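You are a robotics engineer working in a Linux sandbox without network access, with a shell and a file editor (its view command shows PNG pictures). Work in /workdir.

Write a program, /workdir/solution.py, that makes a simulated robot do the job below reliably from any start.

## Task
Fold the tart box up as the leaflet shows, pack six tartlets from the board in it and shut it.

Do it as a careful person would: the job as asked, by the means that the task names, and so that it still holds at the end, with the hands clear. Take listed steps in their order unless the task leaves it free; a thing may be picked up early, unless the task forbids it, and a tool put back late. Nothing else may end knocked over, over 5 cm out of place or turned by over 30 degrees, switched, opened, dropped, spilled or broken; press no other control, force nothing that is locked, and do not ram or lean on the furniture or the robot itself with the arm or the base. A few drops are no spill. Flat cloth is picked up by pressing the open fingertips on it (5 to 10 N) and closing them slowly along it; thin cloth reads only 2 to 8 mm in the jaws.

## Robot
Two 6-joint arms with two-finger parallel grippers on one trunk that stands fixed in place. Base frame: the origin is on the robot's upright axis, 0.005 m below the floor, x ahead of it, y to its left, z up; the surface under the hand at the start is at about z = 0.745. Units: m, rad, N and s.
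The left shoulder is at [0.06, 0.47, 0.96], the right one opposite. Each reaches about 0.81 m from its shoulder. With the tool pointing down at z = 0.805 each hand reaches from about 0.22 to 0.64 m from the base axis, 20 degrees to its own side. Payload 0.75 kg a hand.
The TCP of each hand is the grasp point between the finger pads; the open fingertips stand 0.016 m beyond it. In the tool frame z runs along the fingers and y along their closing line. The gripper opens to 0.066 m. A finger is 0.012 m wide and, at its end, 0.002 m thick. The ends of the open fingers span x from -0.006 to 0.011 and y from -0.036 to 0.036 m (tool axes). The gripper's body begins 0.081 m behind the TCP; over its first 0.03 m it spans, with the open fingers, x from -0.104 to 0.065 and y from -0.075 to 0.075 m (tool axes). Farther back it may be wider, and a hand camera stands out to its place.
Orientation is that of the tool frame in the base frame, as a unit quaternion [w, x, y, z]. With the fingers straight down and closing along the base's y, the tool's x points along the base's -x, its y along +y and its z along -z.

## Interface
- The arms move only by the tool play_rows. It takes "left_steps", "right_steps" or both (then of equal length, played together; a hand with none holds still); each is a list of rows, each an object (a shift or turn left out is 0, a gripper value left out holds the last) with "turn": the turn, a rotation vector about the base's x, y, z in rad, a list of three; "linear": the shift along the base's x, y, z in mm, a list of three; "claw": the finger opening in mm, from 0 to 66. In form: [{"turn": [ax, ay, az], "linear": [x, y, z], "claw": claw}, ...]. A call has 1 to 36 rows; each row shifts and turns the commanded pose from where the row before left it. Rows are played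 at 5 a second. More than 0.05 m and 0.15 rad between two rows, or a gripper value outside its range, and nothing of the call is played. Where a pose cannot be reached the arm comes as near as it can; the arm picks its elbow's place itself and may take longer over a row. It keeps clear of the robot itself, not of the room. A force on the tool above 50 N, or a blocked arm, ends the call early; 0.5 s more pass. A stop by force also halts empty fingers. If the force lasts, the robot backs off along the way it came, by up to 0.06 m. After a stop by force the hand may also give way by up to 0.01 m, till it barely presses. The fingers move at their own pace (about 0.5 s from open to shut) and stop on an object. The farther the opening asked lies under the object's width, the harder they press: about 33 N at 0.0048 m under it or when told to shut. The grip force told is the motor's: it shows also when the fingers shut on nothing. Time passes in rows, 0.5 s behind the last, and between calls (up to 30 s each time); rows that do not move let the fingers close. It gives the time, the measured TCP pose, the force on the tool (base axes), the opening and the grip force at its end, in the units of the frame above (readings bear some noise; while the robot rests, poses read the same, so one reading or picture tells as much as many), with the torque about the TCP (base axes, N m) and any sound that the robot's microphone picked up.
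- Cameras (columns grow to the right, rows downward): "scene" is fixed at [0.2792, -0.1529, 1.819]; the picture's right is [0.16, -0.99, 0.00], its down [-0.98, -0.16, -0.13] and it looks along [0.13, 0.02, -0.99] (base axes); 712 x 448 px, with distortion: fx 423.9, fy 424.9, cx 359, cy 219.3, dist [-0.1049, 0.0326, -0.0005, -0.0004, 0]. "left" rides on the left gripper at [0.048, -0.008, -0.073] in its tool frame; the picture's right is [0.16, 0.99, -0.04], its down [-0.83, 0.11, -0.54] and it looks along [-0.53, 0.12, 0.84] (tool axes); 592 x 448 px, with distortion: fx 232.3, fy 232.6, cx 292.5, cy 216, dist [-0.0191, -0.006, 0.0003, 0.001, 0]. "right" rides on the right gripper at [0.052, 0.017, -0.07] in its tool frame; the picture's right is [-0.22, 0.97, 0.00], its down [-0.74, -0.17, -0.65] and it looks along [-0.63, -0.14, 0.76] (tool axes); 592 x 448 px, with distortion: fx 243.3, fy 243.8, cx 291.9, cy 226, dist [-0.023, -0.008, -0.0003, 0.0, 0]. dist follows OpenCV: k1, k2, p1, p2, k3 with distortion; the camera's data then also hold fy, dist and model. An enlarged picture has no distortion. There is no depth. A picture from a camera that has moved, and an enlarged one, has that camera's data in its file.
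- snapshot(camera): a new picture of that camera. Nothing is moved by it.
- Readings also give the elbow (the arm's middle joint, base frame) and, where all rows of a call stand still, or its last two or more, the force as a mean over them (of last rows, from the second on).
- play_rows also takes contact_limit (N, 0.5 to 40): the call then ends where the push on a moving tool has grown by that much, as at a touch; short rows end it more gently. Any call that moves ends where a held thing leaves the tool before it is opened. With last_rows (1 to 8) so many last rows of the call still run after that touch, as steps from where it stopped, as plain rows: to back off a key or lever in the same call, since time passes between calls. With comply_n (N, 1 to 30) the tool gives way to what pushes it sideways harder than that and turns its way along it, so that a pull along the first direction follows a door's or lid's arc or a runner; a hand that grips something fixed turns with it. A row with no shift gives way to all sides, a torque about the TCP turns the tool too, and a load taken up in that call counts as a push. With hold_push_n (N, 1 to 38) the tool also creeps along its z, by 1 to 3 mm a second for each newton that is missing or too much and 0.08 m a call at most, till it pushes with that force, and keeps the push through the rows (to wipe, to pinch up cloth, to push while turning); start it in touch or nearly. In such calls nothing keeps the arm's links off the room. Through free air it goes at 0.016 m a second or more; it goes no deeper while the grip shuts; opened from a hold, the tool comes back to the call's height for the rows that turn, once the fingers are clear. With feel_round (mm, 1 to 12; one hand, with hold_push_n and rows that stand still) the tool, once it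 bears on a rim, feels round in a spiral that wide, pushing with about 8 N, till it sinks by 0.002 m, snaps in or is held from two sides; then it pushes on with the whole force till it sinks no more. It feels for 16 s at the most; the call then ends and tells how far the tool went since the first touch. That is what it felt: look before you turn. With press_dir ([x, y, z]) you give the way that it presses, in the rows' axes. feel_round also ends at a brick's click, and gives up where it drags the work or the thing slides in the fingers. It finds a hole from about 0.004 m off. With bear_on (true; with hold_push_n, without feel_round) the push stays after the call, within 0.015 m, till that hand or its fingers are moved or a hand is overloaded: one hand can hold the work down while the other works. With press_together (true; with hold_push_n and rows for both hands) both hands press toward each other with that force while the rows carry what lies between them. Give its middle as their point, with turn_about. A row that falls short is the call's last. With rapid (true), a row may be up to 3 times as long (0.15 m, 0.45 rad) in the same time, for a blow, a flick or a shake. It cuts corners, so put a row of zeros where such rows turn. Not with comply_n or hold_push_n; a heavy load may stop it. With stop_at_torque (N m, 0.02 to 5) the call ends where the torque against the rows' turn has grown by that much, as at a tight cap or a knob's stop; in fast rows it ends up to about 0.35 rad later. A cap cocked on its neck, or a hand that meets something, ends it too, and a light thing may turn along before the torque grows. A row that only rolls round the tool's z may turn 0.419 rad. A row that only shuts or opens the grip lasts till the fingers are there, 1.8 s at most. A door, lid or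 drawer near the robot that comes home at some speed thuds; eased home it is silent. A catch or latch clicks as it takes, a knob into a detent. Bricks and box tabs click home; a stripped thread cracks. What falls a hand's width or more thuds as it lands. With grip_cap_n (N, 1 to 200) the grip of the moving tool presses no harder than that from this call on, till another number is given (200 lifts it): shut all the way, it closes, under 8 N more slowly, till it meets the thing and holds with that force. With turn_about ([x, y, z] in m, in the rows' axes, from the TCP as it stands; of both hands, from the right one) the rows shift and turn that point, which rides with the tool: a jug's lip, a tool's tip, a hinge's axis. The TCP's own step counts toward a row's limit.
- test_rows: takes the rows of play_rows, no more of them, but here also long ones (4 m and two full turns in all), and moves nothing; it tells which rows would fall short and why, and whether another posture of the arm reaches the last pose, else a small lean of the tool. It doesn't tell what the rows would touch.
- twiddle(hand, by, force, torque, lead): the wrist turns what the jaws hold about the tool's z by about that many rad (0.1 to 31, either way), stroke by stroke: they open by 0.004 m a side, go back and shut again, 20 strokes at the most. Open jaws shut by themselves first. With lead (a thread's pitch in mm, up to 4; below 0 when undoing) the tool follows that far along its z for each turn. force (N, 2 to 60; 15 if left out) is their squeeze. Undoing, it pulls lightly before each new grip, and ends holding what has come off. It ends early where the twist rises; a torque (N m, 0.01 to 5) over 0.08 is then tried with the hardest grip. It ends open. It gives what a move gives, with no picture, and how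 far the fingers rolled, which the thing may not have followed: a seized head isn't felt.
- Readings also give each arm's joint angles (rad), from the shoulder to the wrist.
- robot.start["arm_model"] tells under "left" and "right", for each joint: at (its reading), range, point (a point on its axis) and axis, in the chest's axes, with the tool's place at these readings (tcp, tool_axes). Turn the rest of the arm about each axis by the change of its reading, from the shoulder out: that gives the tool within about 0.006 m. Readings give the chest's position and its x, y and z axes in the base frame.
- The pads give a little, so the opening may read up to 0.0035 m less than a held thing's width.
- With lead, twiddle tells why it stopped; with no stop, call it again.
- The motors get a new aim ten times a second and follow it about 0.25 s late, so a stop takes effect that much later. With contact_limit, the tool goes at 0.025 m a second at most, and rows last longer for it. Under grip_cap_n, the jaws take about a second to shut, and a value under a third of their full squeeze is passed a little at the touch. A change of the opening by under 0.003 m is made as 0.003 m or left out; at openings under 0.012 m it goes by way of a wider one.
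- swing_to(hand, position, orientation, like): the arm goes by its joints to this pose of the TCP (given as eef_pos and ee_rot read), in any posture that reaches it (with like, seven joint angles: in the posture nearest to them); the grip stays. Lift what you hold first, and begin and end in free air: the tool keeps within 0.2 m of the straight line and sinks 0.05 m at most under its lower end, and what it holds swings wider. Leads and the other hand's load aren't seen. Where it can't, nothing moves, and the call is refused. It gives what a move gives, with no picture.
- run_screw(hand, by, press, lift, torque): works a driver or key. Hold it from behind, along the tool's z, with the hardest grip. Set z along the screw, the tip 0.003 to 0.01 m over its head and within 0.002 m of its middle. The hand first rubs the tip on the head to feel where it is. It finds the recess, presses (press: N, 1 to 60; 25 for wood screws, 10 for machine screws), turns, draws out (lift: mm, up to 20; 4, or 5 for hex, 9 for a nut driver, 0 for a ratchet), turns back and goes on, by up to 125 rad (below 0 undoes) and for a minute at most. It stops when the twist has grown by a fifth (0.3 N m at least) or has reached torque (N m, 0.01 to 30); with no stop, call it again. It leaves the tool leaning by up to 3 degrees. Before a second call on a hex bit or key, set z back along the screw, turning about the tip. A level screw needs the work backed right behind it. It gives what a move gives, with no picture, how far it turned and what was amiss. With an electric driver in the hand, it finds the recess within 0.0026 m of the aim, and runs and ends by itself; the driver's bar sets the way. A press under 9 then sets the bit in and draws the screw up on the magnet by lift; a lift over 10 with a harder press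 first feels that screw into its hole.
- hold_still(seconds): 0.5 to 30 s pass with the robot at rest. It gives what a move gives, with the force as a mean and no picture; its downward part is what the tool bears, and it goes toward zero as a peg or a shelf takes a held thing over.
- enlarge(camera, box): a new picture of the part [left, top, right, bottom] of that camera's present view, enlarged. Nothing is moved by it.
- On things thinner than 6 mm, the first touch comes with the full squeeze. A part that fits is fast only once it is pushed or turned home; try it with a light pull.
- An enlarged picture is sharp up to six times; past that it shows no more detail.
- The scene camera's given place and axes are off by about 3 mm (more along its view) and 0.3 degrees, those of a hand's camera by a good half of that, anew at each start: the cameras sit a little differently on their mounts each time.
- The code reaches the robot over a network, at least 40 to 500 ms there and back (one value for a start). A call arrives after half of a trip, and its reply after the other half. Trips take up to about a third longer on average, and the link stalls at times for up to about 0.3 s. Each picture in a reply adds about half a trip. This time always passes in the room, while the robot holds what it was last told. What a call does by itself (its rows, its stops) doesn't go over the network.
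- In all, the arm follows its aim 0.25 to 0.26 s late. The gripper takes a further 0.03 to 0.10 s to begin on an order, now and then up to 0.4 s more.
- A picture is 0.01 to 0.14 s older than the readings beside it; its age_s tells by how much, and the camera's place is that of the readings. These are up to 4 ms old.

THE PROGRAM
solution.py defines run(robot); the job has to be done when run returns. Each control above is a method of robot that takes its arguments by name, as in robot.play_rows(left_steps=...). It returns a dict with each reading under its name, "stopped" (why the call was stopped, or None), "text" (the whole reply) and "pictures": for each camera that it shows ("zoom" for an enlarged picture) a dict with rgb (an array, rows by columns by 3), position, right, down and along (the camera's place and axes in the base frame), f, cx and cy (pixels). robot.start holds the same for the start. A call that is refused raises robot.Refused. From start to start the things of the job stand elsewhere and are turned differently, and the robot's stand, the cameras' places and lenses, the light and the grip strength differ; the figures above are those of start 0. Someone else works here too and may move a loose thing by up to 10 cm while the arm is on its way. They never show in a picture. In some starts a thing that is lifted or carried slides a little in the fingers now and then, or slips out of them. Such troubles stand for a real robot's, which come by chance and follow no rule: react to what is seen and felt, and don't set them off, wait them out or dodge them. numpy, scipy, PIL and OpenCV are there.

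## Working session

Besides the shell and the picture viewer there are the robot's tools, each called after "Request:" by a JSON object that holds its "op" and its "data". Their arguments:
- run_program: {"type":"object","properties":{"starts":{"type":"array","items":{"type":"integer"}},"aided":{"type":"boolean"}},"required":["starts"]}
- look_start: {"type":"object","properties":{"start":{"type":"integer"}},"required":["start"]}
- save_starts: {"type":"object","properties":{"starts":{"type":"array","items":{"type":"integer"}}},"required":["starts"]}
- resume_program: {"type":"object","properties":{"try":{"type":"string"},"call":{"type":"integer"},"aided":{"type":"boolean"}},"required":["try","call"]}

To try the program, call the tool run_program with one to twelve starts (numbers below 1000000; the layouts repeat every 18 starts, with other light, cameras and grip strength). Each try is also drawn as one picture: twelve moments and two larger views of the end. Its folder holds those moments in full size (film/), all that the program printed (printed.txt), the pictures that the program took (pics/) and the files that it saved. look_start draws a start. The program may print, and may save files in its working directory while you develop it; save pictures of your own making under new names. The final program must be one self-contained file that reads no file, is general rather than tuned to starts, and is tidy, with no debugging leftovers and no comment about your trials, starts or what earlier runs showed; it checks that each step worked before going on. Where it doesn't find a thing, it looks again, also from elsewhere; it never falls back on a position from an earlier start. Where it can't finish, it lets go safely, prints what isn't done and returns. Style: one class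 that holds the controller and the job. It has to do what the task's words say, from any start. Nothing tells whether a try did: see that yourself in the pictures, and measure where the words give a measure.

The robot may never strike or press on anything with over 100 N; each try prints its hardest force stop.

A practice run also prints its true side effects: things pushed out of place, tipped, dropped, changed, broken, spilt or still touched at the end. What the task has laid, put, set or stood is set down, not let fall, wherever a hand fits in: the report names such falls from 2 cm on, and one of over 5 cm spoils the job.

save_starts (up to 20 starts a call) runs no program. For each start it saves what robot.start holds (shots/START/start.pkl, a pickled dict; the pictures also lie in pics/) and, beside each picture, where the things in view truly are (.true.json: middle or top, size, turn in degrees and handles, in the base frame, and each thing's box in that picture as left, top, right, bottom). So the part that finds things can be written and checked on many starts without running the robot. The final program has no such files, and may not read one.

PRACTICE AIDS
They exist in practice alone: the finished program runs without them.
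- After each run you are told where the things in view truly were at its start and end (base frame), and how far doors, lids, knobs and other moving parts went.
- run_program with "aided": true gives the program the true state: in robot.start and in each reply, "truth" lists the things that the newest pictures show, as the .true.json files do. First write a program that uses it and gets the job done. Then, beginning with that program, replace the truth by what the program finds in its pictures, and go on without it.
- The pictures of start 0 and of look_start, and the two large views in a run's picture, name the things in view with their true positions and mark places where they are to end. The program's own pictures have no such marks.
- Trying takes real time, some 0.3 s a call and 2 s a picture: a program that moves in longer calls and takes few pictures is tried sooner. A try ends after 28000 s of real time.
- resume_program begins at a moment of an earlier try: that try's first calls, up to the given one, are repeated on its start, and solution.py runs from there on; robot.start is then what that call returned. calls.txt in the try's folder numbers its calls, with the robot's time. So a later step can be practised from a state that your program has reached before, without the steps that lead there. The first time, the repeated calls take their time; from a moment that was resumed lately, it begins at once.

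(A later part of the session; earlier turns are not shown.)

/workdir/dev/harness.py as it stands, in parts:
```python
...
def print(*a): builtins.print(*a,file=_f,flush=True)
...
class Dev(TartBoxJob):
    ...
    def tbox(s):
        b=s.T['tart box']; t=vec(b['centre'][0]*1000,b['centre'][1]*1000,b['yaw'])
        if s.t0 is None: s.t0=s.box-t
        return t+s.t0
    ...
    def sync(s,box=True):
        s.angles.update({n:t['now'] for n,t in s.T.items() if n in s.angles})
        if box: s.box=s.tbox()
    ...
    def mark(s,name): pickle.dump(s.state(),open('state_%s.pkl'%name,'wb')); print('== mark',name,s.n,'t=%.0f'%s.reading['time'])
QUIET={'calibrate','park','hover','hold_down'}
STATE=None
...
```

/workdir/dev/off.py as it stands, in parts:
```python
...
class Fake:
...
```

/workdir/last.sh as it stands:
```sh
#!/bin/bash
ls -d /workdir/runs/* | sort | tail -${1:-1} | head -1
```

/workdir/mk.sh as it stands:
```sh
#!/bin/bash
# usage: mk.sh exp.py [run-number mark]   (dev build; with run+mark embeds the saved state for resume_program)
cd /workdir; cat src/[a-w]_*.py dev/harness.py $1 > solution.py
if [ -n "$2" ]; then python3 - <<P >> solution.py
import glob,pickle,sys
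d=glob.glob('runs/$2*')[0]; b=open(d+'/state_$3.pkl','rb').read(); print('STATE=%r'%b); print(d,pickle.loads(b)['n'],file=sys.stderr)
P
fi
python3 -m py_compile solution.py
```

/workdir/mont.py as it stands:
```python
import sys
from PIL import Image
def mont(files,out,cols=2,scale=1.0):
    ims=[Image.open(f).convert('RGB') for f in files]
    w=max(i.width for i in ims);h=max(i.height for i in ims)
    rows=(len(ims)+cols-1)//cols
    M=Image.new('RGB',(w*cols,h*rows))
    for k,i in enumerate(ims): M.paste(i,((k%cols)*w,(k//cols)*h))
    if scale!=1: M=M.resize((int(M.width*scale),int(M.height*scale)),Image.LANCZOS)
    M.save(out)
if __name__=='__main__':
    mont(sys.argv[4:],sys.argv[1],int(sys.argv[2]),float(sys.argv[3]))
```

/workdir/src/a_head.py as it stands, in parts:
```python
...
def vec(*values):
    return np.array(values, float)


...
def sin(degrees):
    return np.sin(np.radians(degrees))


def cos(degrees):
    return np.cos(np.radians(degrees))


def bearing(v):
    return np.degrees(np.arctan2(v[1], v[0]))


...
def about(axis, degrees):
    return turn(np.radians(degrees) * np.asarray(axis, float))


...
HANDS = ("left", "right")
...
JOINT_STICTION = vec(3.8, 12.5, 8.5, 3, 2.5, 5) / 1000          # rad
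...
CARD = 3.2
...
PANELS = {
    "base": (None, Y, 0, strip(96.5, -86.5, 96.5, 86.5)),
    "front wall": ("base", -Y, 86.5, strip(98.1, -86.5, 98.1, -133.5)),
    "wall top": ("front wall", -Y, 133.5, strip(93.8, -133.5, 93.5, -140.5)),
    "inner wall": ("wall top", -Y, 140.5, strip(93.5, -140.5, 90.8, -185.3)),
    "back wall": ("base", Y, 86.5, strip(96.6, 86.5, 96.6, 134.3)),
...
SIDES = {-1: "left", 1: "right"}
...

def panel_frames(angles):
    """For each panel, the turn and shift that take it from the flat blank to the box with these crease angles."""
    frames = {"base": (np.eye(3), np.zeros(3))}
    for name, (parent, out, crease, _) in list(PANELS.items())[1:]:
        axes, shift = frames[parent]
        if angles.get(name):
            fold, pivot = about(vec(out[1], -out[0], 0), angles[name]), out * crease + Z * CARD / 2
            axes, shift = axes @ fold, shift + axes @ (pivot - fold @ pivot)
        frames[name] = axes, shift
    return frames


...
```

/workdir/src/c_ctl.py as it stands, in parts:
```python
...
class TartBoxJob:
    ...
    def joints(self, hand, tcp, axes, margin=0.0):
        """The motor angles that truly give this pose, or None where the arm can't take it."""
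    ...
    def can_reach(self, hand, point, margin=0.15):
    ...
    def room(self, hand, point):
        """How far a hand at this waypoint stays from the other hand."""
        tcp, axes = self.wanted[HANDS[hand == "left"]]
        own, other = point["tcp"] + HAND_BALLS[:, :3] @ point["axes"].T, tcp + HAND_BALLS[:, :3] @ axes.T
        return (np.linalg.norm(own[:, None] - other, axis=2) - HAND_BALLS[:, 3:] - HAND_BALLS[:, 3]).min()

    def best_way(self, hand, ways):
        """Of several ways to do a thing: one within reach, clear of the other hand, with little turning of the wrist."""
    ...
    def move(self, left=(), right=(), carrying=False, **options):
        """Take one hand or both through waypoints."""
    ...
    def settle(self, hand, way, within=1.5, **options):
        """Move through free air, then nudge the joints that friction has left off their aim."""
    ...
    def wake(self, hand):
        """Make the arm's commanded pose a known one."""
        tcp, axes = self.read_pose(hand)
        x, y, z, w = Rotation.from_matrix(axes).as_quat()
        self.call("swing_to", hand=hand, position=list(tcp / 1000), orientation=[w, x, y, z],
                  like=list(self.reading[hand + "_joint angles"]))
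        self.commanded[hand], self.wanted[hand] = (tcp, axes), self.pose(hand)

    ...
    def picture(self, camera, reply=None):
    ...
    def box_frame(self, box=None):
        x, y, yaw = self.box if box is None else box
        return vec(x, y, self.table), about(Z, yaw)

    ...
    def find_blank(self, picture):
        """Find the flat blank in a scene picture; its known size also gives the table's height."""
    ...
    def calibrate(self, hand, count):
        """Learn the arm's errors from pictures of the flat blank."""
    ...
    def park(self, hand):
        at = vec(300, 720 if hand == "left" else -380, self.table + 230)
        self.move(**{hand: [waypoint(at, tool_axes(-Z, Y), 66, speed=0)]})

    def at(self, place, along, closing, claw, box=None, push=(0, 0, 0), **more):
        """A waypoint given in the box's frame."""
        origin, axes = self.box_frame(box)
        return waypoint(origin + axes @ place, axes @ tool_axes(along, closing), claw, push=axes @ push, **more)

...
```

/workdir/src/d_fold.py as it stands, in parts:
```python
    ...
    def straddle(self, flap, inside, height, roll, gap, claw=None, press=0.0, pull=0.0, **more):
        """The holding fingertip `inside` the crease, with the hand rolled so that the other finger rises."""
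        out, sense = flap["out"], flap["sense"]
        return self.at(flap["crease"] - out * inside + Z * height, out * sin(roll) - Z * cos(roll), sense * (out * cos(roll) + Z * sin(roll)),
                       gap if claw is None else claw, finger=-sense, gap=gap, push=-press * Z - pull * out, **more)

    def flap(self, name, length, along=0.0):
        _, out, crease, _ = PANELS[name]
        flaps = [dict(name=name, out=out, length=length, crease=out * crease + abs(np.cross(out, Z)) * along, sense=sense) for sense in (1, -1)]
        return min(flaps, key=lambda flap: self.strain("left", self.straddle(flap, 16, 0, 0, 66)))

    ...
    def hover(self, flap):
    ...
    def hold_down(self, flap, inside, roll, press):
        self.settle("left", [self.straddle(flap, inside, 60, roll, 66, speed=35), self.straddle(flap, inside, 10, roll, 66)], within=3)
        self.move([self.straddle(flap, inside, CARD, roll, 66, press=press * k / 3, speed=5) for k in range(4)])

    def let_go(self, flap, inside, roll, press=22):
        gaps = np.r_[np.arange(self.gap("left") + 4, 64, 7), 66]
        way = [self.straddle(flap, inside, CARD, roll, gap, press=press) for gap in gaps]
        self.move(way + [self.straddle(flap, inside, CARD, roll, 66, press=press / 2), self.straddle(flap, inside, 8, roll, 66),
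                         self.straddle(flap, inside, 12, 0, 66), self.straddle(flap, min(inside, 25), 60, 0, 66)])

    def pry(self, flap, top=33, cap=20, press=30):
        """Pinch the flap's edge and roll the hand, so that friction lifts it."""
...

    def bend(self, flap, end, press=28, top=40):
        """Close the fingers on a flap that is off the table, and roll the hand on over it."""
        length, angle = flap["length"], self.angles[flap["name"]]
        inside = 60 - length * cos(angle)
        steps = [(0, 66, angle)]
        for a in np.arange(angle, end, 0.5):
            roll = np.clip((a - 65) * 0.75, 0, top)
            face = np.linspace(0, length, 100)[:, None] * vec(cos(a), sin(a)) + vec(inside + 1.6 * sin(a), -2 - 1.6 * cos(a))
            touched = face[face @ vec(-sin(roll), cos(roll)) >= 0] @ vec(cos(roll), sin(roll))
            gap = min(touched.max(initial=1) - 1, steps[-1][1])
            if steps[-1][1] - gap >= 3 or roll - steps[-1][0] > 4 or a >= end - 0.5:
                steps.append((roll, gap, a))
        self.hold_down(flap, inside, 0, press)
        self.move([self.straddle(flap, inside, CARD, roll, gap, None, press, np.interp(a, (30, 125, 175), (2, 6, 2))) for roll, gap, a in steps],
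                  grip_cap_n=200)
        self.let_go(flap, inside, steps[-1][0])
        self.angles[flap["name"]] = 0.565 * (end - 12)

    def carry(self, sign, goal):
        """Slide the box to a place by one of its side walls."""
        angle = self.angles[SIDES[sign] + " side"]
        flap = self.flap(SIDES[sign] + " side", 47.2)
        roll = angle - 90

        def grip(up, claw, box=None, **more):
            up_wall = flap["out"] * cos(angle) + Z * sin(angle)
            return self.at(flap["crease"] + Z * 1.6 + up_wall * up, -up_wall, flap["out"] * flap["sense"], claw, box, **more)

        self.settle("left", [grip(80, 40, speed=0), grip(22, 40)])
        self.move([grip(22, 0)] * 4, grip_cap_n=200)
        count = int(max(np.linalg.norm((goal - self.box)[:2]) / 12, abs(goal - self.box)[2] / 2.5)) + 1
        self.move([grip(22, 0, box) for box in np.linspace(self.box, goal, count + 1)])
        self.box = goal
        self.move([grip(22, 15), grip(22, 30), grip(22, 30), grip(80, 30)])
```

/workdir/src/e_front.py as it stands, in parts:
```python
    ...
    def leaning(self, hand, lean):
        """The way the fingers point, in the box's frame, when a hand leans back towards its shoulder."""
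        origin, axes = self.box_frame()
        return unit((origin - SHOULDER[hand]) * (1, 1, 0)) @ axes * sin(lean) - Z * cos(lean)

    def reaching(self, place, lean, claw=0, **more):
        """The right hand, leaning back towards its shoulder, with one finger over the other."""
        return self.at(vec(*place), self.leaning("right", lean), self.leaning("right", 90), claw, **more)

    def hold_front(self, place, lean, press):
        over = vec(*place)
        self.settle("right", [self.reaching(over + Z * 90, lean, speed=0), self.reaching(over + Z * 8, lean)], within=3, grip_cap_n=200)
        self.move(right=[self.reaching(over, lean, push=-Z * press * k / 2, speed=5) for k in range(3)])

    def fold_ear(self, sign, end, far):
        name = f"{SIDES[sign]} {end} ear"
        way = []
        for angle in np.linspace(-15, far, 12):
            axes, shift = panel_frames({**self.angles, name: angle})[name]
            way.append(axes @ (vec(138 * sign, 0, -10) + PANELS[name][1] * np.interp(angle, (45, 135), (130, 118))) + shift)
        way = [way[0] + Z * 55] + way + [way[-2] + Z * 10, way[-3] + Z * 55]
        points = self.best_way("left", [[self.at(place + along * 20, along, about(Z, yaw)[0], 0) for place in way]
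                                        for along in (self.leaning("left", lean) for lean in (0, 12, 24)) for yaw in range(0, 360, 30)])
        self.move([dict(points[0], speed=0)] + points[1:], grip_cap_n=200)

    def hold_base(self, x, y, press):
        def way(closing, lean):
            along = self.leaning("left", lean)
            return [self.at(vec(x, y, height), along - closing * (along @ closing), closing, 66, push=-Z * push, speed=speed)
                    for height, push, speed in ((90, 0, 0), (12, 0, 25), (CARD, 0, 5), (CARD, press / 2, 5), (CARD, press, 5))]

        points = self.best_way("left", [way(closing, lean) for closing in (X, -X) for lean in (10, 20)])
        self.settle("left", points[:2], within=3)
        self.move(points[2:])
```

```bash
cd /workdir
python3 - <<'E'
s=open('/workdir/src/d_fold.py').read()
a=s.index('    def bend(self'); b=s.index('    def carry(self')
s=s[:a]+'''    def bend(self, flap, end, press=28):
        """Close the fingers on a flap that is off the table, roll the hand on over it, and let it come back slowly."""
        length, angle = flap["length"], self.angles[flap["name"]]
        inside = min(60 - length * cos(angle), 45)
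        steps = [(0, 66, angle)]
        for a in np.arange(angle, end, 0.5):
            face = np.linspace(0, length, 100)[:, None] * vec(cos(a), sin(a)) + vec(inside + 1.6 * sin(a), -2 - 1.6 * cos(a))
            if a < 138:
                roll = np.clip((a - 65) * 0.75, 0, 42)
                touched = np.argmax(face @ vec(cos(roll), sin(roll)) * (face @ vec(-sin(roll), cos(roll)) >= 0))
            else:
                roll = bearing(face[touched])
            gap = min(face[touched] @ vec(cos(roll), sin(roll)) - 1, steps[-1][1])
            if steps[-1][1] - gap >= 3 or abs(roll - steps[-1][0]) > 4 or a >= end - 0.5:
                steps.append((roll, gap, a))
        self.hold_down(flap, inside, 0, press)
        self.move([self.straddle(flap, inside, CARD, roll, gap, None, press, np.interp(a, (30, 120, 150), (2, 5, 0))) for roll, gap, a in steps],
                  grip_cap_n=200)
        rest = self.angles[flap["name"]] = rest_angle(end)
        back = [step for step in steps[::-1] if step[2] > rest - 15]
        self.move([self.straddle(flap, inside, CARD, roll, gap, None, press) for roll, gap, _ in back])
        self.let_go(flap, inside, back[-1][0])

'''+s[b:]
open('/workdir/src/d_fold.py','w').write(s)
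s=open('/workdir/src/a_head.py').read()
s=s.replace('''def panel_frames(angles):''','''def rest_angle(folded):
    """What is left of a fold when the card has sprung back."""
    return 0.63 * (folded - 12)


def panel_frames(angles):''')
open('/workdir/src/a_head.py','w').write(s)
s=open('/workdir/src/e_front.py').read()
s=s.replace("np.linspace(-15, far, 12)","np.r_[np.linspace(-28, far, 13), np.linspace(far, rest_angle(far) - 15, 12)]").replace("[way[-2] + Z * 10, way[-3] + Z * 55]","[way[-1] + Z * 55]")
s+='''
    def on_front_wall(self, angle, press=0.0, lift=0.0, radius=57.0, **more):
        """The right fingertips on the fold between the front wall and its inner half."""
        out, up = vec(0, -cos(angle), sin(angle)), vec(0, sin(angle), cos(angle))
        lean = np.interp(angle, (0, 90), (40, 30))
        return self.at(vec(-76, -86.5, CARD / 2) + out * radius, Y * sin(lean) - Z * cos(lean), Y, 0, push=up * lift - out * press, **more)

    def raise_front_wall(self):
        self.hold_base(-35, 55, 30)
        self.settle("right", [self.on_front_wall(45, radius=130, speed=0), self.on_front_wall(8, radius=75), self.on_front_wall(2, radius=66)],
                    grip_cap_n=200)
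        self.move(right=[self.on_front_wall(1, press, speed=5) for press in (0, 6, 12)])
        self.move(right=[self.on_front_wall(angle, 12, 4) for angle in range(5, 91, 5)] + [self.on_front_wall(93, 20, 4)])
'''
open('/workdir/src/e_front.py','w').write(s)
E
cat > dev/x1.py <<'E'
QUIET|={'hold_base','hold_front','let_go'}
def side(g,sign):
    name=SIDES[sign]+' side'; f=g.flap(name,47.2); g.hover(f); g.sync()
    for k in range(5):
        if g.angles[name]>24: break
        g.pry(f,top=33 if g.angles[name]<8 else 40,cap=17 if g.angles[name]<8 else 12); g.sync()
    g.bend(f,115); g.sync(); g.bend(f,152); g.sync()
def front(g):
    for sg in (-1,1):
        g.hold_front((-45*sg,-165,CARD),25,15); g.fold_ear(sg,'front',152)
        g.move([dict(g.at(vec(0,40,140),-Z,X*1,0),speed=0)],[g.reaching((-45*sg,-165,30),25)])
    g.park('right'); g.sync(); g.mark('ears')
    f=g.flap('inner wall',44.8); g.hover(f)
    for k in range(3):
        if g.angles['inner wall']>22: break
        g.pry(f,cap=13,top=40); g.sync()
    g.bend(f,125); g.sync(); g.mark('pre')
    g.raise_front_wall()
    g.move([g.at(vec(-35,55,110),-Z,g.wanted['left'][1][:,1]@g.box_frame()[1],66)]); g.picture('scene'); g.mark('S1')
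def exp(g):
    if not STATE: start(g)
    g.lead={h:np.outer((1,-1),JOINT_STICTION) for h in HANDS}
    side(g,1); g.mark('s1'); g.carry(1,vec(385,200,10)); side(g,-1); g.mark('s2'); front(g)
def start(g):
    for h in HANDS: g.wake(h)
    print(g.find_blank(g.picture('scene')),g.box,g.table); g.tbox(); print(g.t0)
    g.park('right'); g.calibrate('left',8); g.park('left'); g.calibrate('right',6); g.park('right'); g.mark('cal')
E
./mk.sh dev/x1.py 025 cal
```

```text
runs/025_start12 37
```

Request:
{"op": "resume_program", "data": {"try": "025_start12", "call": 37, "aided": true}}

```text
start 12: the program ran to its end; ended at 399 s after 116 calls; force stops 0; side effects: tart box roll is still touched; picture: runs/042_start12/film.png
truly, at the start (base frame, m): tart box middle [0.401, 0.203, 0.748], turned 17.0 degrees; tartlet middle [0.444, -0.282, 0.769], turned -179.0 degrees; tart box inside top [0.4, 0.205, 0.75], turned 17.0 degrees; tartlet middle [0.501, -0.198, 0.769], turned -59.0 degrees; tartlet middle [0.411, -0.204, 0.769], turned -67.0 degrees; tartlet middle [0.58, -0.148, 0.769], turned 57.0 degrees; tartlet middle [0.498, -0.091, 0.769], turned -15.0 degrees; tartlet middle [0.424, -0.144, 0.769], turned 8.0 degrees; tart box left front ear middle [0.319, 0.06, 0.748], turned to -0.0 degrees (shut 90.0, open 0.0); board middle [0.479, -0.18, 0.753], turned -45.0 degrees; tart box left side middle [0.286, 0.168, 0.748], turned to 0.0 degrees (shut 90.0, open 0.0); tart box front wall middle [0.433, 0.098, 0.748], turned to -0.0 degrees (shut 90.0, open 0.0); tart box wall top middle [0.441, 0.072, 0.748], turned to -0.0 degrees (shut 90.0, open 0.0); tart box inner wall middle [0.449, 0.047, 0.748], turned to 0.0 degrees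 (shut 90.0, open 0.0); tart box left back ear middle [0.254, 0.272, 0.748], turned to 0.0 degrees (shut 90.0, open 0.0); tart box right front ear middle [0.549, 0.131, 0.748], turned to -0.0 degrees (shut 90.0, open 0.0)
truly, at the end (base frame, m): tart box middle [0.371, 0.256, 0.748], turned 8.0 degrees; tartlet middle [0.444, -0.282, 0.769], turned -179.0 degrees; tartlet middle [0.501, -0.198, 0.769], turned -59.0 degrees; tartlet middle [0.411, -0.204, 0.769], turned -67.0 degrees; tartlet middle [0.58, -0.148, 0.769], turned 57.0 degrees; tartlet middle [0.498, -0.091, 0.769], turned -15.0 degrees; tartlet middle [0.424, -0.144, 0.769], turned 8.0 degrees; tart box left front ear middle [0.301, 0.172, 0.781], turned to 109.4 degrees (shut 90.0, open 0.0); tart box wall top middle [0.382, 0.177, 0.798], turned to 0.5 degrees (shut 90.0, open 0.0); tart box inner wall middle [0.379, 0.197, 0.814], turned to 49.9 degrees (shut 90.0, open 0.0); tart box front wall middle [0.383, 0.174, 0.772], turned to 97.7 degrees (shut 90.0, open 0.0); tart box left side middle [0.266, 0.242, 0.77], turned to 66.2 degrees (shut 90.0, open 0.0); tart box left back ear middle [0.251, 0.35, 0.77], turned to -0.2 degrees (shut 90.0, open 0.0); tart box back wall middle [0.356, 0.366, 0.748], turned to 0.0 degrees (shut 90.0, open 0.0); tart box right side middle [0.476, 0.271, 0.77], turned to 67.3 degrees (shut 90.0, open 0.0); tart box right back ear middle [0.461, 0.38, 0.77], turned to -1.1 degrees (shut 90.0, open 0.0)
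truly, parts that move: tart box left front ear turns from 90 (shut) to 0 (open) degrees: -0 at the start, -0.2 to 109.4 on the way, 109.4 at the end; tart box left side turns from 90 (shut) to 0 (open) degrees: 0 at the start, 0 to 129.6 on the way, 66.2 at the end; tart box front wall turns from 90 (shut) to 0 (open) degrees: -0 at the start, -0.1 to 97.7 on the way, 97.7 at the end; tart box wall top turns from 90 (shut) to 0 (open) degrees: -0 at the start, -0 to 11.9 on the way, 0.5 at the end; tart box inner wall turns from 90 (shut) to 0 (open) degrees: 0 at the start, -0.1 to 107.1 on the way, 49.9 at the end; tart box left back ear turns from 90 (shut) to 0 (open) degrees: 0 at the start, -0.2 to 0 on the way, -0.2 at the end; tart box right front ear turns from 90 (shut) to 0 (open) degrees: -0 at the start, -10.8 to 112.3 on the way, 112.2 at the end; tart box lid flap turns from 90 (shut) to 0 (open) degrees: 0 at the start, 0 to 0 on the way, 0 at the end
```

```bash
cd /workdir && cat $(./last.sh)/out.txt
```

```text
41 pry: L(80.3 0.6 1.6)(143.7 1.1 -0.7) F(14 -9 26) g61.4/15 box=(-1 0 0) rs=1
42 pry: L(80.3 0.4 1.6)(140.1 1.0 17.0) F(12 -5 31) g59.8/15 rs=23
43 pry: L(84.3 1.7 2.1)(115.3 1.6 20.1) F(6 -4 19) g33.9/0 box=(-2 1 0) rs=15
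47 pry: L(78.1 -0.1 1.8)(140.5 0.4 -0.9) F(12 -6 23) g60.5/10 box=(-1 -1 1)
48 pry: L(78.1 -0.6 1.5)(133.5 -0.0 20.4) F(10 -6 35) g56.6/10 rs=45
49 pry: L(78.3 -0.4 1.8)(118.4 -0.2 34.8) F(7 -0 34) g49.9/10 rs=73
53 bend: L(73.4 0.5 2.0)(94.1 0.4 18.1) F(0 3 36) g24.3/0 box=(0 0 0) rs=117
54 bend: L(73.2 0.8 1.7)(126.4 0.8 1.4) F(-6 6 32) g51.2/1 rs=61
58 bend: L(62.9 1.6 3.2)(79.5 1.4 16.9) F(2 -0 17) g19.5/8 rfe=-11 rs=142 rbe=-11
59 bend: L(64.1 1.4 1.6)(120.1 1.6 10.1) F(-2 4 32) g54.7/0 rfe=-1 rs=75 rbe=-1
== mark s1 60 t=156
61 carry: L(104.4 0.4 22.3) F(1 0 2) g39.7/0 
62 carry: L(101.6 0.8 21.1) F(7 -6 -3) g39.7/0 
63 carry: L(101.9 0.7 20.1) F(6 -6 -3) g39.7/0 
64 carry: L(101.7 -0.2 21.3) F(1 -1 -3) g39.7/0 
65 carry: L(100.3 -0.2 21.3) F(7 -7 0) g1.9/34 box=(-2 1 0)
66 carry: L(89.5 -4.0 21.3) F(2 -2 -0) g1.9/32 box=(-12 9 -7)
67 carry: L(117.8 -1.0 75.6) F(0 -0 -3) g29.8/0 box=(1 1 1)
71 pry: L(-81.9 1.4 2.1)(-143.6 2.0 -0.5) F(-8 3 39) g59.8/16 box=(0 0 0)
72 pry: L(-82.0 1.5 2.4)(-140.6 1.9 17.7) F(-11 7 36) g58.6/16 ls=22
73 pry: L(-86.7 1.5 2.5)(-133.0 1.7 30.6) F(-13 6 36) g52.2/12 ls=40
77 pry: L(-80.6 0.8 2.3)(-141.1 1.0 -0.4) F(-7 3 31) g58.6/10 ls=15
78 pry: L(-80.1 0.7 2.4)(-134.0 1.0 20.9) F(-10 5 31) g55.0/10 ls=45
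79 pry: L(-80.0 0.7 3.0)(-118.9 0.9 35.3) F(-7 3 34) g48.6/10 ls=72
83 bend: L(-74.8 0.5 2.6)(-95.4 0.5 18.4) F(-5 2 30) g24.0/0 ls=114
84 bend: L(-75.2 0.5 2.3)(-127.8 0.9 2.0) F(2 -5 21) g50.6/0 ls=58
  !! ['stopped in row 20 (left hand): the held thing left the tool; the commanded pose is now the measured one']
89 bend: L(-74.3 1.5 3.0)(-87.7 1.6 14.6) F(-5 0 19) g15.7/0 ls=130
90 bend: L(-73.7 1.8 2.4)(-126.8 3.1 10.7) F(-5 -2 19) g51.8/0 box=(1 -0 0) ls=71
== mark s2 91 t=239
98 fold_ear: L(-68.9 -112.9 94.1) F(1 -2 -3) g0.0/25 box=(0 0 0) lfe=70
99 front: L(3.9 36.2 144.7) F(5 -5 -1) g0.0/26 R(45.5 -168.5 27.9) F(-2 -1 -2) g0.0/24 box=(-0 -1 0)
103 fold_ear: L(80.0 -112.9 90.2) F(0 -0 -4) g0.0/26 rfe=76 rs=69
104 front: L(4.1 36.7 144.1) F(3 -6 -0) g0.0/25 R(-46.5 -167.9 27.7) F(-1 -0 -5) g0.0/25 
== mark ears 105 t=284
112 pry: L(1.3 -129.1 1.9)(1.2 -182.8 -0.9) F(4 -13 20) g51.8/13 box=(-1 2 0)
113 pry: L(-0.2 -125.0 1.9)(-0.5 -175.7 16.9) F(7 -18 21) g50.9/13 box=(-1 6 -1) wt=11 iw=11
114 pry: L(-1.2 -123.6 2.3)(-1.1 -125.3 3.4) F(-4 -0 17) g0.0/26 box=(-2 11 -1) wt=0 iw=4
121 pry: L(2.7 -127.2 2.2)(2.6 -185.1 -0.7) F(3 -12 17) g56.0/11 box=(-1 0 0)
122 pry: L(1.2 -121.4 2.1)(0.8 -175.2 18.9) F(7 -17 19) g54.4/13 box=(-2 6 0) wt=10 iw=18
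123 pry: L(-1.2 -121.5 3.0)(-0.9 -161.3 32.7) F(4 -16 18) g47.7/10 box=(-1 12 -1) iw=38
130 pry: L(1.1 -123.3 1.9)(0.8 -179.9 -0.9) F(5 -14 19) g54.7/13 box=(-1 3 0) wt=0 iw=14 rfe=75
131 pry: L(0.5 -121.4 2.3)(0.2 -173.7 17.7) F(5 -17 20) g52.5/12 box=(-1 5 0) wt=6 iw=33
132 pry: L(-0.9 -120.3 3.1)(-0.7 -158.0 31.8) F(4 -16 20) g45.4/11 box=(-1 10 -1) wt=4 iw=58
139 bend: L(0.2 -118.8 2.8)(0.3 -133.8 15.5) F(2 -7 23) g17.6/0 box=(-1 6 -1) wt=12 iw=107
140 bend: L(0.5 -117.9 1.9)(0.5 -164.1 0.4) F(-2 4 24) g44.2/1 wt=2 iw=56
== mark pre 141 t=376
147 raise_front_wall: R(-67.3 -152.8 4.5) F(-6 -7 3) g0.0/26 box=(0 0 0) iw=60
148 raise_front_wall: R(-74.2 -152.4 2.7) F(6 8 -5) g0.0/26 iw=59
149 raise_front_wall: R(-75.9 -153.3 3.6) F(6 6 -4) g0.0/25 fw=1
150 raise_front_wall: R(-75.5 -140.7 5.2) F(-3 -14 2) g0.0/26 fw=5 wt=3 iw=66
151 raise_front_wall: R(-82.7 -80.8 55.3) F(-3 -8 18) g0.0/26 lfe=108 ls=66 fw=97 wt=0 iw=50
152 front: L(-29.2 49.0 120.0) F(2 0 -2) g65.9/0 lfe=109 fw=98 rfe=112 rs=67
== mark S1 153 t=399
== mark end 153 t=399
```

```bash
cd /workdir
cat > dev/x4.py <<'E'
QUIET|={'hold_base'}
def exp(g):
    g.sync()
    g.move(right=[g.on_front_wall(90,20,3),g.on_front_wall(88,20,3)])
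    def L(s,z,gap,sense=1,lean=8,claw=None,**k):
        return g.at(vec(70,s-86.5,z),-Z*cos(lean)-X*sin(lean),Y*sense,gap if claw is None else claw,finger=sense,gap=gap,**k)
    print(g.room('left',L(38,40,40)))
    g.quiet=True; g.settle('left',[dict(L(40,130,40),speed=0),L(24,90,40)],within=3); g.quiet=False
    for a in range(60,136,15):
        g.move([L(34*sin(a),57+34*cos(a),40,push=(Y*cos(a)-Z*sin(a))*np.interp(a,(60,100),(2,10)),speed=4)])
    g.picture('left'); g.picture('right'); g.mark('S2')
E
./mk.sh dev/x4.py 042 S1
```

```text
runs/042_start12 153
```

Request:
{"op": "resume_program", "data": {"try": "042_start12", "call": 153, "aided": true}}

```text
start 12: the program ran to its end; ended at 416 s after 13 calls; force stops 0; side effects: tart box inner is still touched; tart box roll is still touched; picture: runs/043_start12/film.png
truly, at the start (base frame, m): tart box middle [0.401, 0.203, 0.748], turned 17.0 degrees; tartlet middle [0.444, -0.282, 0.769], turned -179.0 degrees; tart box inside top [0.4, 0.205, 0.75], turned 17.0 degrees; tartlet middle [0.501, -0.198, 0.769], turned -59.0 degrees; tartlet middle [0.411, -0.204, 0.769], turned -67.0 degrees; tartlet middle [0.58, -0.148, 0.769], turned 57.0 degrees; tartlet middle [0.498, -0.091, 0.769], turned -15.0 degrees; tartlet middle [0.424, -0.144, 0.769], turned 8.0 degrees; tart box left front ear middle [0.319, 0.06, 0.748], turned to -0.0 degrees (shut 90.0, open 0.0); board middle [0.479, -0.18, 0.753], turned -45.0 degrees; tart box left side middle [0.286, 0.168, 0.748], turned to 0.0 degrees (shut 90.0, open 0.0); tart box front wall middle [0.433, 0.098, 0.748], turned to -0.0 degrees (shut 90.0, open 0.0); tart box wall top middle [0.441, 0.072, 0.748], turned to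 -0.0 degrees (shut 90.0, open 0.0); tart box inner wall middle [0.449, 0.047, 0.748], turned to 0.0 degrees (shut 90.0, open 0.0); tart box left back ear middle [0.254, 0.272, 0.748], turned to 0.0 degrees (shut 90.0, open 0.0); tart box right front ear middle [0.549, 0.131, 0.748], turned to -0.0 degrees (shut 90.0, open 0.0)
truly, at the end (base frame, m): tart box middle [0.375, 0.261, 0.749], turned 5.0 degrees; tartlet middle [0.444, -0.282, 0.769], turned -179.0 degrees; tart box inside top [0.375, 0.263, 0.75], turned 5.0 degrees; tartlet middle [0.501, -0.198, 0.769], turned -59.0 degrees; tartlet middle [0.411, -0.204, 0.769], turned -67.0 degrees; tartlet middle [0.58, -0.148, 0.769], turned 57.0 degrees; tartlet middle [0.498, -0.091, 0.769], turned -15.0 degrees; tartlet middle [0.424, -0.144, 0.769], turned 8.0 degrees; tart box left front ear middle [0.308, 0.167, 0.779], turned to 82.4 degrees (shut 90.0, open 0.0); tart box right front ear middle [0.457, 0.181, 0.779], turned to 82.6 degrees (shut 90.0, open 0.0); tart box wall top middle [0.384, 0.157, 0.795], turned to 5.3 degrees (shut 90.0, open 0.0); tart box front wall middle [0.383, 0.166, 0.77], turned to 69.4 degrees (shut 90.0, open 0.0); tart box inner wall middle [0.382, 0.178, 0.806], turned to 86.6 degrees (shut 90.0, open 0.0); tart box left side middle [0.272, 0.251, 0.772], turned to 73.8 degrees (shut 90.0, open 0.0); tart box right side middle [0.477, 0.27, 0.772], turned to 74.1 degrees (shut 90.0, open 0.0); tart box right back ear middle [0.468, 0.379, 0.772], turned to -1.1 degrees (shut 90.0, open 0.0)
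truly, parts that move: tart box left front ear turns from 90 (shut) to 0 (open) degrees: -0 at the start, -0.2 to 110.6 on the way, 82.4 at the end; tart box left side turns from 90 (shut) to 0 (open) degrees: 0 at the start, 0 to 129.6 on the way, 73.8 at the end; tart box front wall turns from 90 (shut) to 0 (open) degrees: -0 at the start, -0.1 to 97.7 on the way, 69.4 at the end; tart box wall top turns from 90 (shut) to 0 (open) degrees: -0 at the start, -0 to 11.9 on the way, 5.3 at the end; tart box inner wall turns from 90 (shut) to 0 (open) degrees: 0 at the start, -0.1 to 107.1 on the way, 86.6 at the end; tart box left back ear turns from 90 (shut) to 0 (open) degrees: 0 at the start, -0.2 to 0 on the way, -0.2 at the end; tart box right front ear turns from 90 (shut) to 0 (open) degrees: -0 at the start, -10.8 to 112.3 on the way, 82.6 at the end; tart box lid flap turns from 90 (shut) to 0 (open) degrees: 0 at the start, 0 to 0 on the way, 0 at the end
```

```bash
cd /workdir && cat $(./last.sh)/out.txt; d=$(./last.sh); python3 mont.py /tmp/m.png 2 1 $(ls $d/pics/*.png | tail -2)
```

```text
154 exp: R(-83.0 -87.3 55.8) F(5 7 15) g0.0/26 lfe=97 fw=90 rfe=96
18.091728652309925
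159 exp: L(76.3 -57.7 77.6)(76.0 -99.7 77.5) F(1 -2 4) g40.0/0 fw=89 iw=56 rfe=97 rs=68
160 exp: L(76.3 -53.8 69.8)(76.1 -95.5 69.6) F(-1 -0 7) g39.7/0 lfe=102 ls=68 fw=90 wt=2 iw=68 rfe=101 rs=70
161 exp: L(76.4 -52.1 66.0)(76.1 -94.4 65.6) F(-3 3 18) g40.3/1 lfe=104 ls=70 iw=72 rfe=103 rs=71
162 exp: L(76.4 -48.6 62.1)(76.3 -92.2 61.4) F(-5 8 26) g41.6/5 lfe=111 ls=72 fw=93 wt=3 iw=74 rfe=109 rs=73
163 exp: L(78.0 -62.5 64.2)(77.9 -105.5 64.5) F(-9 12 29) g41.0/3 box=(0 0 0)tilt1 lfe=94 fw=79 wt=4 iw=83 rfe=92
164 exp: L(79.3 -82.3 60.6)(78.8 -124.5 62.1) F(-4 6 25) g40.3/1 box=(5 4 -3) lfe=82 ls=74 fw=70 wt=5 iw=86 rfe=83 rs=74
== mark S2 166 t=415
== mark end 166 t=415
```

```bash
cd /workdir && python3 - <<'E'
s=open('/workdir/src/d_fold.py').read()
a=s.index('    def carry(self')
s=s[:a]+'''    def on_wall(self, flap, angle, up, claw, box=None, **more):
        """The fingertips astride a standing flap, `up` from its crease."""
        out, roll = flap["out"], np.clip(angle - 90, -15, 50)
        return self.at(flap["crease"] + Z * CARD / 2 + (out * cos(angle) + Z * sin(angle)) * up, out * sin(roll) - Z * cos(roll),
                       flap["sense"] * (out * cos(roll) + Z * sin(roll)), claw, box, **more)

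    def crease(self, flap, end, press):
        """Take a standing flap by its top and press it over."""
        angle, up = self.angles[flap["name"]], flap["length"] - 12
        self.settle("left", [self.on_wall(flap, angle, up + 45, 36, speed=0), self.on_wall(flap, angle, up, 36)], within=2)
        self.move([self.on_wall(flap, angle, up, 0)] * 4, grip_cap_n=200)
        rest = self.angles[flap["name"]] = rest_angle(end - 6)
        for angles in (np.r_[np.arange(angle, end, 5), end], np.arange(end, rest, -4)):
            self.move([self.on_wall(flap, a, up, 0, push=-Z * np.interp(a, (85, 100, 145), (0, 5, press))) for a in angles])
        self.move([self.on_wall(flap, rest, up, claw) for claw in (8, 14, 24, 24)])

    def carry(self, sign, goal):
        """Slide the box to a place by one of its side walls."""
        angle = self.angles[SIDES[sign] + " side"]
        flap = self.flap(SIDES[sign] + " side", 47.2)
        self.settle("left", [self.on_wall(flap, angle, 20, 24)], within=2)
        self.move([self.on_wall(flap, angle, 20, 0)] * 4, grip_cap_n=200)
        count = int(max(np.linalg.norm((goal - self.box)[:2]) / 12, abs(goal - self.box)[2] / 2.5)) + 1
        self.move([self.on_wall(flap, angle, 20, 0, box) for box in np.linspace(self.box, goal, count + 1)])
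        self.box = goal
        self.move([self.on_wall(flap, angle, 20, claw) for claw in (15, 30, 30)])
'''
open('/workdir/src/d_fold.py','w').write(s)
s=open('/workdir/src/e_front.py').read()
a=s.index('    def fold_ear(self'); b=s.index('    def hold_base')
s=s[:a]+'''    def fold_ear(self, sign, end, far):
        """Push an ear round with the shut fingers. They lean so that they touch it low down, which spares the side wall."""
        name = f"{SIDES[sign]} {end} ear"
        way = []
        for angle in np.r_[np.linspace(-25, far, 14), far, np.linspace(far, rest_angle(far) - 18, 13)]:
            axes, shift = panel_frames({**self.angles, name: angle})[name]
            lean = np.interp(angle, (50, 120), (0, 20))
            reach = abs(PANELS[name][3][1][1]) - 13
            way.append((axes @ (vec(111 * sign, 0, 0.4 * lean - 12) + PANELS[name][1] * reach) + shift, about(Y, -sign * lean)))
        way = [(way[0][0] + Z * 70, way[0][1])] + way + [(way[-1][0] + Z * 70, way[-1][1])]
        points = self.best_way("left", [[self.at(place, tilt @ self.leaning("left", lean), about(Z, yaw)[0], 0) for place, tilt in way]
                                        for lean in (0, 10, 20) for yaw in range(0, 360, 30)])
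        self.move([dict(points[0], speed=0)] + points[1:16], grip_cap_n=200)
        self.move(points[16:])

'''+s[b:]
open('/workdir/src/e_front.py','w').write(s)
E
cat > dev/x1.py <<'E'
QUIET|={'hold_base','hold_front','let_go','carry','front'}
def side(g,sign):
    name=SIDES[sign]+' side'; f=g.flap(name,47.2); g.hover(f); g.sync(); g.quiet=True
    for k in range(5):
        if g.angles[name]>24: break
        g.pry(f,top=33 if g.angles[name]<8 else 40,cap=17 if g.angles[name]<8 else 12); g.sync()
    g.bend(f,120); g.sync(); g.quiet=False; g.crease(f,152,24); g.sync(); return f
def front(g):
    for sg in (-1,1):
        g.hold_front((-45*sg,-165,CARD),25,15); g.fold_ear(sg,'front',158)
        g.move([dict(g.at(vec(0,40,140),-Z,X*1,0),speed=0)],[g.reaching((-45*sg,-165,30),25)])
    g.park('right'); g.sync(); g.mark('ears')
    f=g.flap('inner wall',44.8); g.hover(f)
    for k in range(4):
        if g.angles['inner wall']>22: break
        g.pry(f,cap=14,top=40); g.sync()
    g.bend(f,130); g.sync(); g.mark('pre')
    g.raise_front_wall()
    g.move([g.at(vec(-35,55,110),-Z,g.wanted['left'][1][:,1]@g.box_frame()[1],66)]); g.picture('scene'); g.mark('S1')
def exp(g):
    if not STATE: start(g)
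    g.lead={h:np.outer((1,-1),JOINT_STICTION) for h in HANDS}
    f=side(g,1); g.mark('s1'); g.carry(1,vec(385,200,10)); g.move([g.on_wall(f,85,90,30)]); f=side(g,-1); g.move([g.on_wall(f,85,90,30)]); g.mark('s2'); front(g)
def start(g):
    for h in HANDS: g.wake(h)
    print(g.find_blank(g.picture('scene')),g.box,g.table); g.tbox(); print(g.t0)
    g.park('right'); g.calibrate('left',8); g.park('left'); g.calibrate('right',6); g.park('right'); g.mark('cal')
E
./mk.sh dev/x1.py 025 cal
```

```text
runs/025_start12 37
```

Request:
{"op": "resume_program", "data": {"try": "025_start12", "call": 37, "aided": true}}

```text
start 12: the program ran to its end; ended at 250 s after 65 calls; force stops 0; side effects: tart box inner is still touched; tart box left front ear is still touched; picture: runs/044_start12/film.png
truly, at the start (base frame, m): tart box middle [0.401, 0.203, 0.748], turned 17.0 degrees; tartlet middle [0.444, -0.282, 0.769], turned -179.0 degrees; tart box inside top [0.4, 0.205, 0.75], turned 17.0 degrees; tartlet middle [0.501, -0.198, 0.769], turned -59.0 degrees; tartlet middle [0.411, -0.204, 0.769], turned -67.0 degrees; tartlet middle [0.58, -0.148, 0.769], turned 57.0 degrees; tartlet middle [0.498, -0.091, 0.769], turned -15.0 degrees; tartlet middle [0.424, -0.144, 0.769], turned 8.0 degrees; tart box left front ear middle [0.319, 0.06, 0.748], turned to -0.0 degrees (shut 90.0, open 0.0); board middle [0.479, -0.18, 0.753], turned -45.0 degrees; tart box left side middle [0.286, 0.168, 0.748], turned to 0.0 degrees (shut 90.0, open 0.0); tart box front wall middle [0.433, 0.098, 0.748], turned to -0.0 degrees (shut 90.0, open 0.0); tart box wall top middle [0.441, 0.072, 0.748], turned to -0.0 degrees (shut 90.0, open 0.0);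 tart box inner wall middle [0.449, 0.047, 0.748], turned to 0.0 degrees (shut 90.0, open 0.0); tart box left back ear middle [0.254, 0.272, 0.748], turned to 0.0 degrees (shut 90.0, open 0.0); tart box right front ear middle [0.549, 0.131, 0.748], turned to -0.0 degrees (shut 90.0, open 0.0)
truly, at the end (base frame, m): tart box middle [0.387, 0.208, 0.748], turned 10.0 degrees; tartlet middle [0.444, -0.282, 0.769], turned -179.0 degrees; tart box inside top [0.386, 0.209, 0.75], turned 10.0 degrees; tartlet middle [0.501, -0.198, 0.769], turned -59.0 degrees; tartlet middle [0.411, -0.204, 0.769], turned -67.0 degrees; tartlet middle [0.58, -0.148, 0.769], turned 57.0 degrees; tartlet middle [0.498, -0.091, 0.769], turned -15.0 degrees; tart box left front ear middle [0.314, 0.08, 0.772], turned to 8.4 degrees (shut 90.0, open 0.0); tart box inner wall middle [0.416, 0.047, 0.748], turned to 0.0 degrees (shut 90.0, open 0.0); tart box wall top middle [0.412, 0.073, 0.748], turned to -0.0 degrees (shut 90.0, open 0.0); tart box front wall middle [0.407, 0.099, 0.748], turned to -0.0 degrees (shut 90.0, open 0.0); tart box right front ear middle [0.51, 0.116, 0.77], turned to -6.3 degrees (shut 90.0, open 0.0); tart box left side middle [0.29, 0.19, 0.772], turned to 84.6 degrees (shut 90.0, open 0.0); tart box right side middle [0.487, 0.226, 0.771], turned to 77.2 degrees (shut 90.0, open 0.0); board middle [0.479, -0.18, 0.753], turned -45.0 degrees; tart box left back ear middle [0.267, 0.297, 0.771], turned to -5.1 degrees (shut 90.0, open 0.0)
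truly, parts that move: tart box left front ear turns from 90 (shut) to 0 (open) degrees: -0 at the start, -14.4 to 8.5 on the way, 8.4 at the end; tart box left side turns from 90 (shut) to 0 (open) degrees: 0 at the start, 0 to 143.7 on the way, 84.6 at the end; tart box front wall turns from 90 (shut) to 0 (open) degrees: -0 at the start, -0 to 0.2 on the way, -0 at the end; tart box wall top turns from 90 (shut) to 0 (open) degrees: -0 at the start, -0 to -0 on the way, -0 at the end; tart box inner wall turns from 90 (shut) to 0 (open) degrees: 0 at the start, 0 to 0 on the way, 0 at the end; tart box left back ear turns from 90 (shut) to 0 (open) degrees: 0 at the start, -14.6 to 0.2 on the way, -5.1 at the end; tart box right front ear turns from 90 (shut) to 0 (open) degrees: -0 at the start, -15.8 to -0 on the way, -6.3 at the end; tart box lid flap turns from 90 (shut) to 0 (open) degrees: 0 at the start, 0 to 0 on the way, 0 at the end
```

```bash
cd /workdir && cat $(./last.sh)/out.txt
```

```text
56 crease: L(113.3 -2.3 34.7) F(2 -2 -0) g35.5/0 box=(0 0 0) rs=62
57 crease: L(110.3 1.2 29.0) F(-6 5 1) g35.5/0 
58 crease: L(114.0 -0.5 31.9) F(-0 -1 -3) g35.5/0 
59 crease: L(115.0 -3.5 36.5) F(6 -6 1) g1.9/33 box=(8 -1 0) rs=74
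60 crease: L(70.0 -2.1 21.8) F(3 -1 27) g2.2/33 box=(3 1 1) rfe=-16 rs=144 rbe=-16
61 crease: L(100.0 -0.8 37.9) F(-4 4 5) g1.9/34 box=(3 1 0) rfe=-6 rs=89 rbe=-6
62 crease: L(102.9 -1.9 34.8) F(-2 3 1) g23.7/0 rs=78
== mark s1 62 t=155
69 exp: L(104.1 -0.2 92.9) F(7 -5 -1) g29.8/0 box=(-0 1 0) rs=77
91 crease: L(-113.5 2.1 31.4) F(-2 4 1) g35.8/0 box=(0 0 0) ls=61
92 crease: L(-111.9 -1.0 33.9) F(1 1 -4) g35.8/0 
93 crease: L(-114.3 0.4 32.9) F(-1 2 2) g35.8/0 
94 crease: L(-111.0 0.5 33.8) F(3 2 7) g2.9/33 ls=67
95 crease: L(-67.4 -0.2 21.5) F(-3 2 28) g2.2/33 box=(-0 -1 -1) lfe=-14 ls=144 lbe=-15
96 crease: L(-97.0 0.2 36.9) F(3 -5 -2) g1.9/33 box=(-0 -1 0) lfe=-5 ls=88 lbe=-5
97 crease: L(-98.7 -1.0 39.0) F(2 -3 -4) g23.7/0 box=(3 0 0) ls=77
98 exp: L(-105.7 1.1 93.3) F(-1 -1 -4) g29.4/0 box=(0 0 0)
== mark s2 98 t=240
  !! ['left hand out of reach, approached as far as the arm can: row 11 (row 11: the arm would meet the other arm; short by 0.006 m and 0.0 rad)']
102 fold_ear: L(-109.4 -128.8 11.7) F(-1 -2 3) g0.0/25 lfe=8 ls=85
TROUBLE an arm fell short ['run', 'exp', 'front', 'fold_ear', 'move', 'move']
== mark end 102 t=250
```

```bash
cd /workdir && cat dev/off.py dev/ov.py; cat > /tmp/t.py <<'E'
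exec(open('/workdir/dev/off.py').read())
import glob
st=pickle.load(open(glob.glob('/workdir/runs/044*')[0]+'/state_s2.pkl','rb'))
g=TartBoxJob(Fake(12)); g.__dict__.update(st)
def mv(w,*a,**k): print(np.array([g.room('left',p) for p in w]).round(0), g.joints('left',w[0]['tcp'],w[0]['axes']).round(2), all(g.can_reach('left',p) for p in w))
g.move=mv
for sg in (-1,1):
  for p in (g.reaching((-45*sg,-165,3),25), g.at(vec(-70*sg,-170,3),Y*sin(25)-Z*cos(25),Y,0),g.at(vec(-70*sg,-170,3),Y*sin(30)-Z*cos(30),-Y,0)):
    g.wanted['right']=p['tcp'],p['axes']; print(sg,g.can_reach('right',p),g.joints('right',p['tcp'],p['axes']))
    g.fold_ear(sg,'front',158)
E
python3 /tmp/t.py
```

```text
import pickle,glob,time,json,sys
for _f in sorted(glob.glob('/workdir/src/[a-w]_*.py')): globals().setdefault('_src',[]).append(open(_f).read())
open('/tmp/all.py','w').write(''.join(_src)); exec(compile(''.join(_src),'/tmp/all.py','exec'))
np.set_printoptions(suppress=True,linewidth=200,precision=2)
class Fake:
    def __init__(s,i):
        s.start=pickle.load(open(f'/workdir/shots/{i}/start.pkl','rb')); T=json.load(open(f'/workdir/shots/{i}/pics/000_scene.true.json')); s.T=T if isinstance(T,list) else T['things']
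        b=[t for t in s.T if t['name']=='tart box'][0]; s.box=vec(b['centre'][0]*1000,b['centre'][1]*1000,b['yaw']); s.table=b['foot_top_z'][0]*1000
# overlay: python3 dev/ov.py run n1 n2 ...   (model after the look, on the picture of call n)
exec(open('/workdir/dev/off.py').read())
def job(e):
    j=TartBoxJob.__new__(TartBoxJob); j.__dict__.update(pickle.loads(pickle.dumps(e['state']))); p=dict(e['pic']); p['smooth']=cv2.GaussianBlur(p['rgb'].astype(np.float32),(0,0),.7); return j,p
def draw(j,p,k=2):
    o=cv2.resize(p['rgb'],None,fx=k,fy=k,interpolation=cv2.INTER_CUBIC); eye,ax=j.seen_from_box(j.camera(p)); m=match_outline(p,eye,ax,j.angles,5)
    if m:
        P=project(p,(place_points(panel_frames(j.angles),m['panel'],m['flat'])-eye)@ax)
        for u,v in zip(P,m['pixel']): cv2.circle(o,tuple(np.round((v+.5)*k-.5).astype(int).tolist()),1,(0,0,255),-1); cv2.circle(o,tuple(np.round((u+.5)*k-.5).astype(int).tolist()),1,(255,0,0),-1)
    return o
def logs(run): return {e['n']:e for e in pickle.load(open(glob.glob(f'/workdir/runs/{run}*/log.pkl')[0],'rb'))}
-1 False [0.92 1.07 0.86 0.04 0.76 1.28]
[54. 35. 26. 17.  8. -1. -5. -5. -4. -5. -0.  8. 18. 28. 32. 32.] [-1.1   0.42  1.76  0.04  0.76  0.2 ] True
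[32. 30. 28. 24. 18. 13.  8.  3. -0. -3. -5. -5. -4.  8.] [-0.74  0.51  1.86 -0.43  0.79  0.9 ] True
-1 False None
[106.  91.  80.  71.  64.  58.  54.  47.  42.  42.  48.  44.  48.  57.  67.  67.] [-1.1   0.42  1.76  0.04  0.76  0.2 ] True
[67. 62. 57. 53. 48. 45. 44. 45. 48. 45. 42. 41. 41. 62.] [-0.74  0.51  1.86 -0.43  0.79  0.9 ] True
-1 False None
[81. 64. 53. 44. 38. 36. 38. 42. 35. 34. 39. 47. 58. 69. 79. 79.] [-1.1   0.4   1.79  0.04  0.75 -2.41] True
[79. 74. 69. 64. 58. 52. 47. 43. 39. 36. 34. 34. 35. 61.] [-0.73  0.5   1.88 -0.43  0.78 -1.7 ] True
1 True [ 1.04  0.83  1.35 -0.    0.5   1.4 ]
[74. 68. 57. 45. 33. 23. 15.  9.  9. 16. 11. 12. 21. 32. 43. 43.] [-0.62  1.05  0.56 -0.06  1.48 -0.82] False
[43. 37. 32. 26. 21. 16. 12. 11. 11. 12. 15. 12.  9. 27.] [-0.72  0.62  1.67  0.38  0.64 -1.24] True
1 True [0.97 0.85 1.31 0.39 0.7  0.44]
[48. 42. 31. 21. 13. 10. 12. 19. 17. 16. 21. 31. 43. 54. 65. 65.] [-0.62  1.04  0.59 -0.06  1.47 -1.35] False
[65. 60. 54. 49. 43. 37. 32. 26. 21. 18. 16. 16. 17. 34.] [-0.71  0.61  1.68  0.38  0.63 -1.74] True
1 True [ 0.95  0.82  1.41  0.57  0.62 -2.88]
[105.  80.  69.  59.  52.  48.  48.  42.  39.  40.  45.  47.  55.  66.  77.  77.] [-0.62  1.05  0.56 -0.06  1.48 -0.82] False
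[77. 71. 66. 60. 55. 50. 47. 46. 45. 42. 40. 39. 39. 52.] [-0.72  0.62  1.67  0.38  0.64 -1.24] True
```

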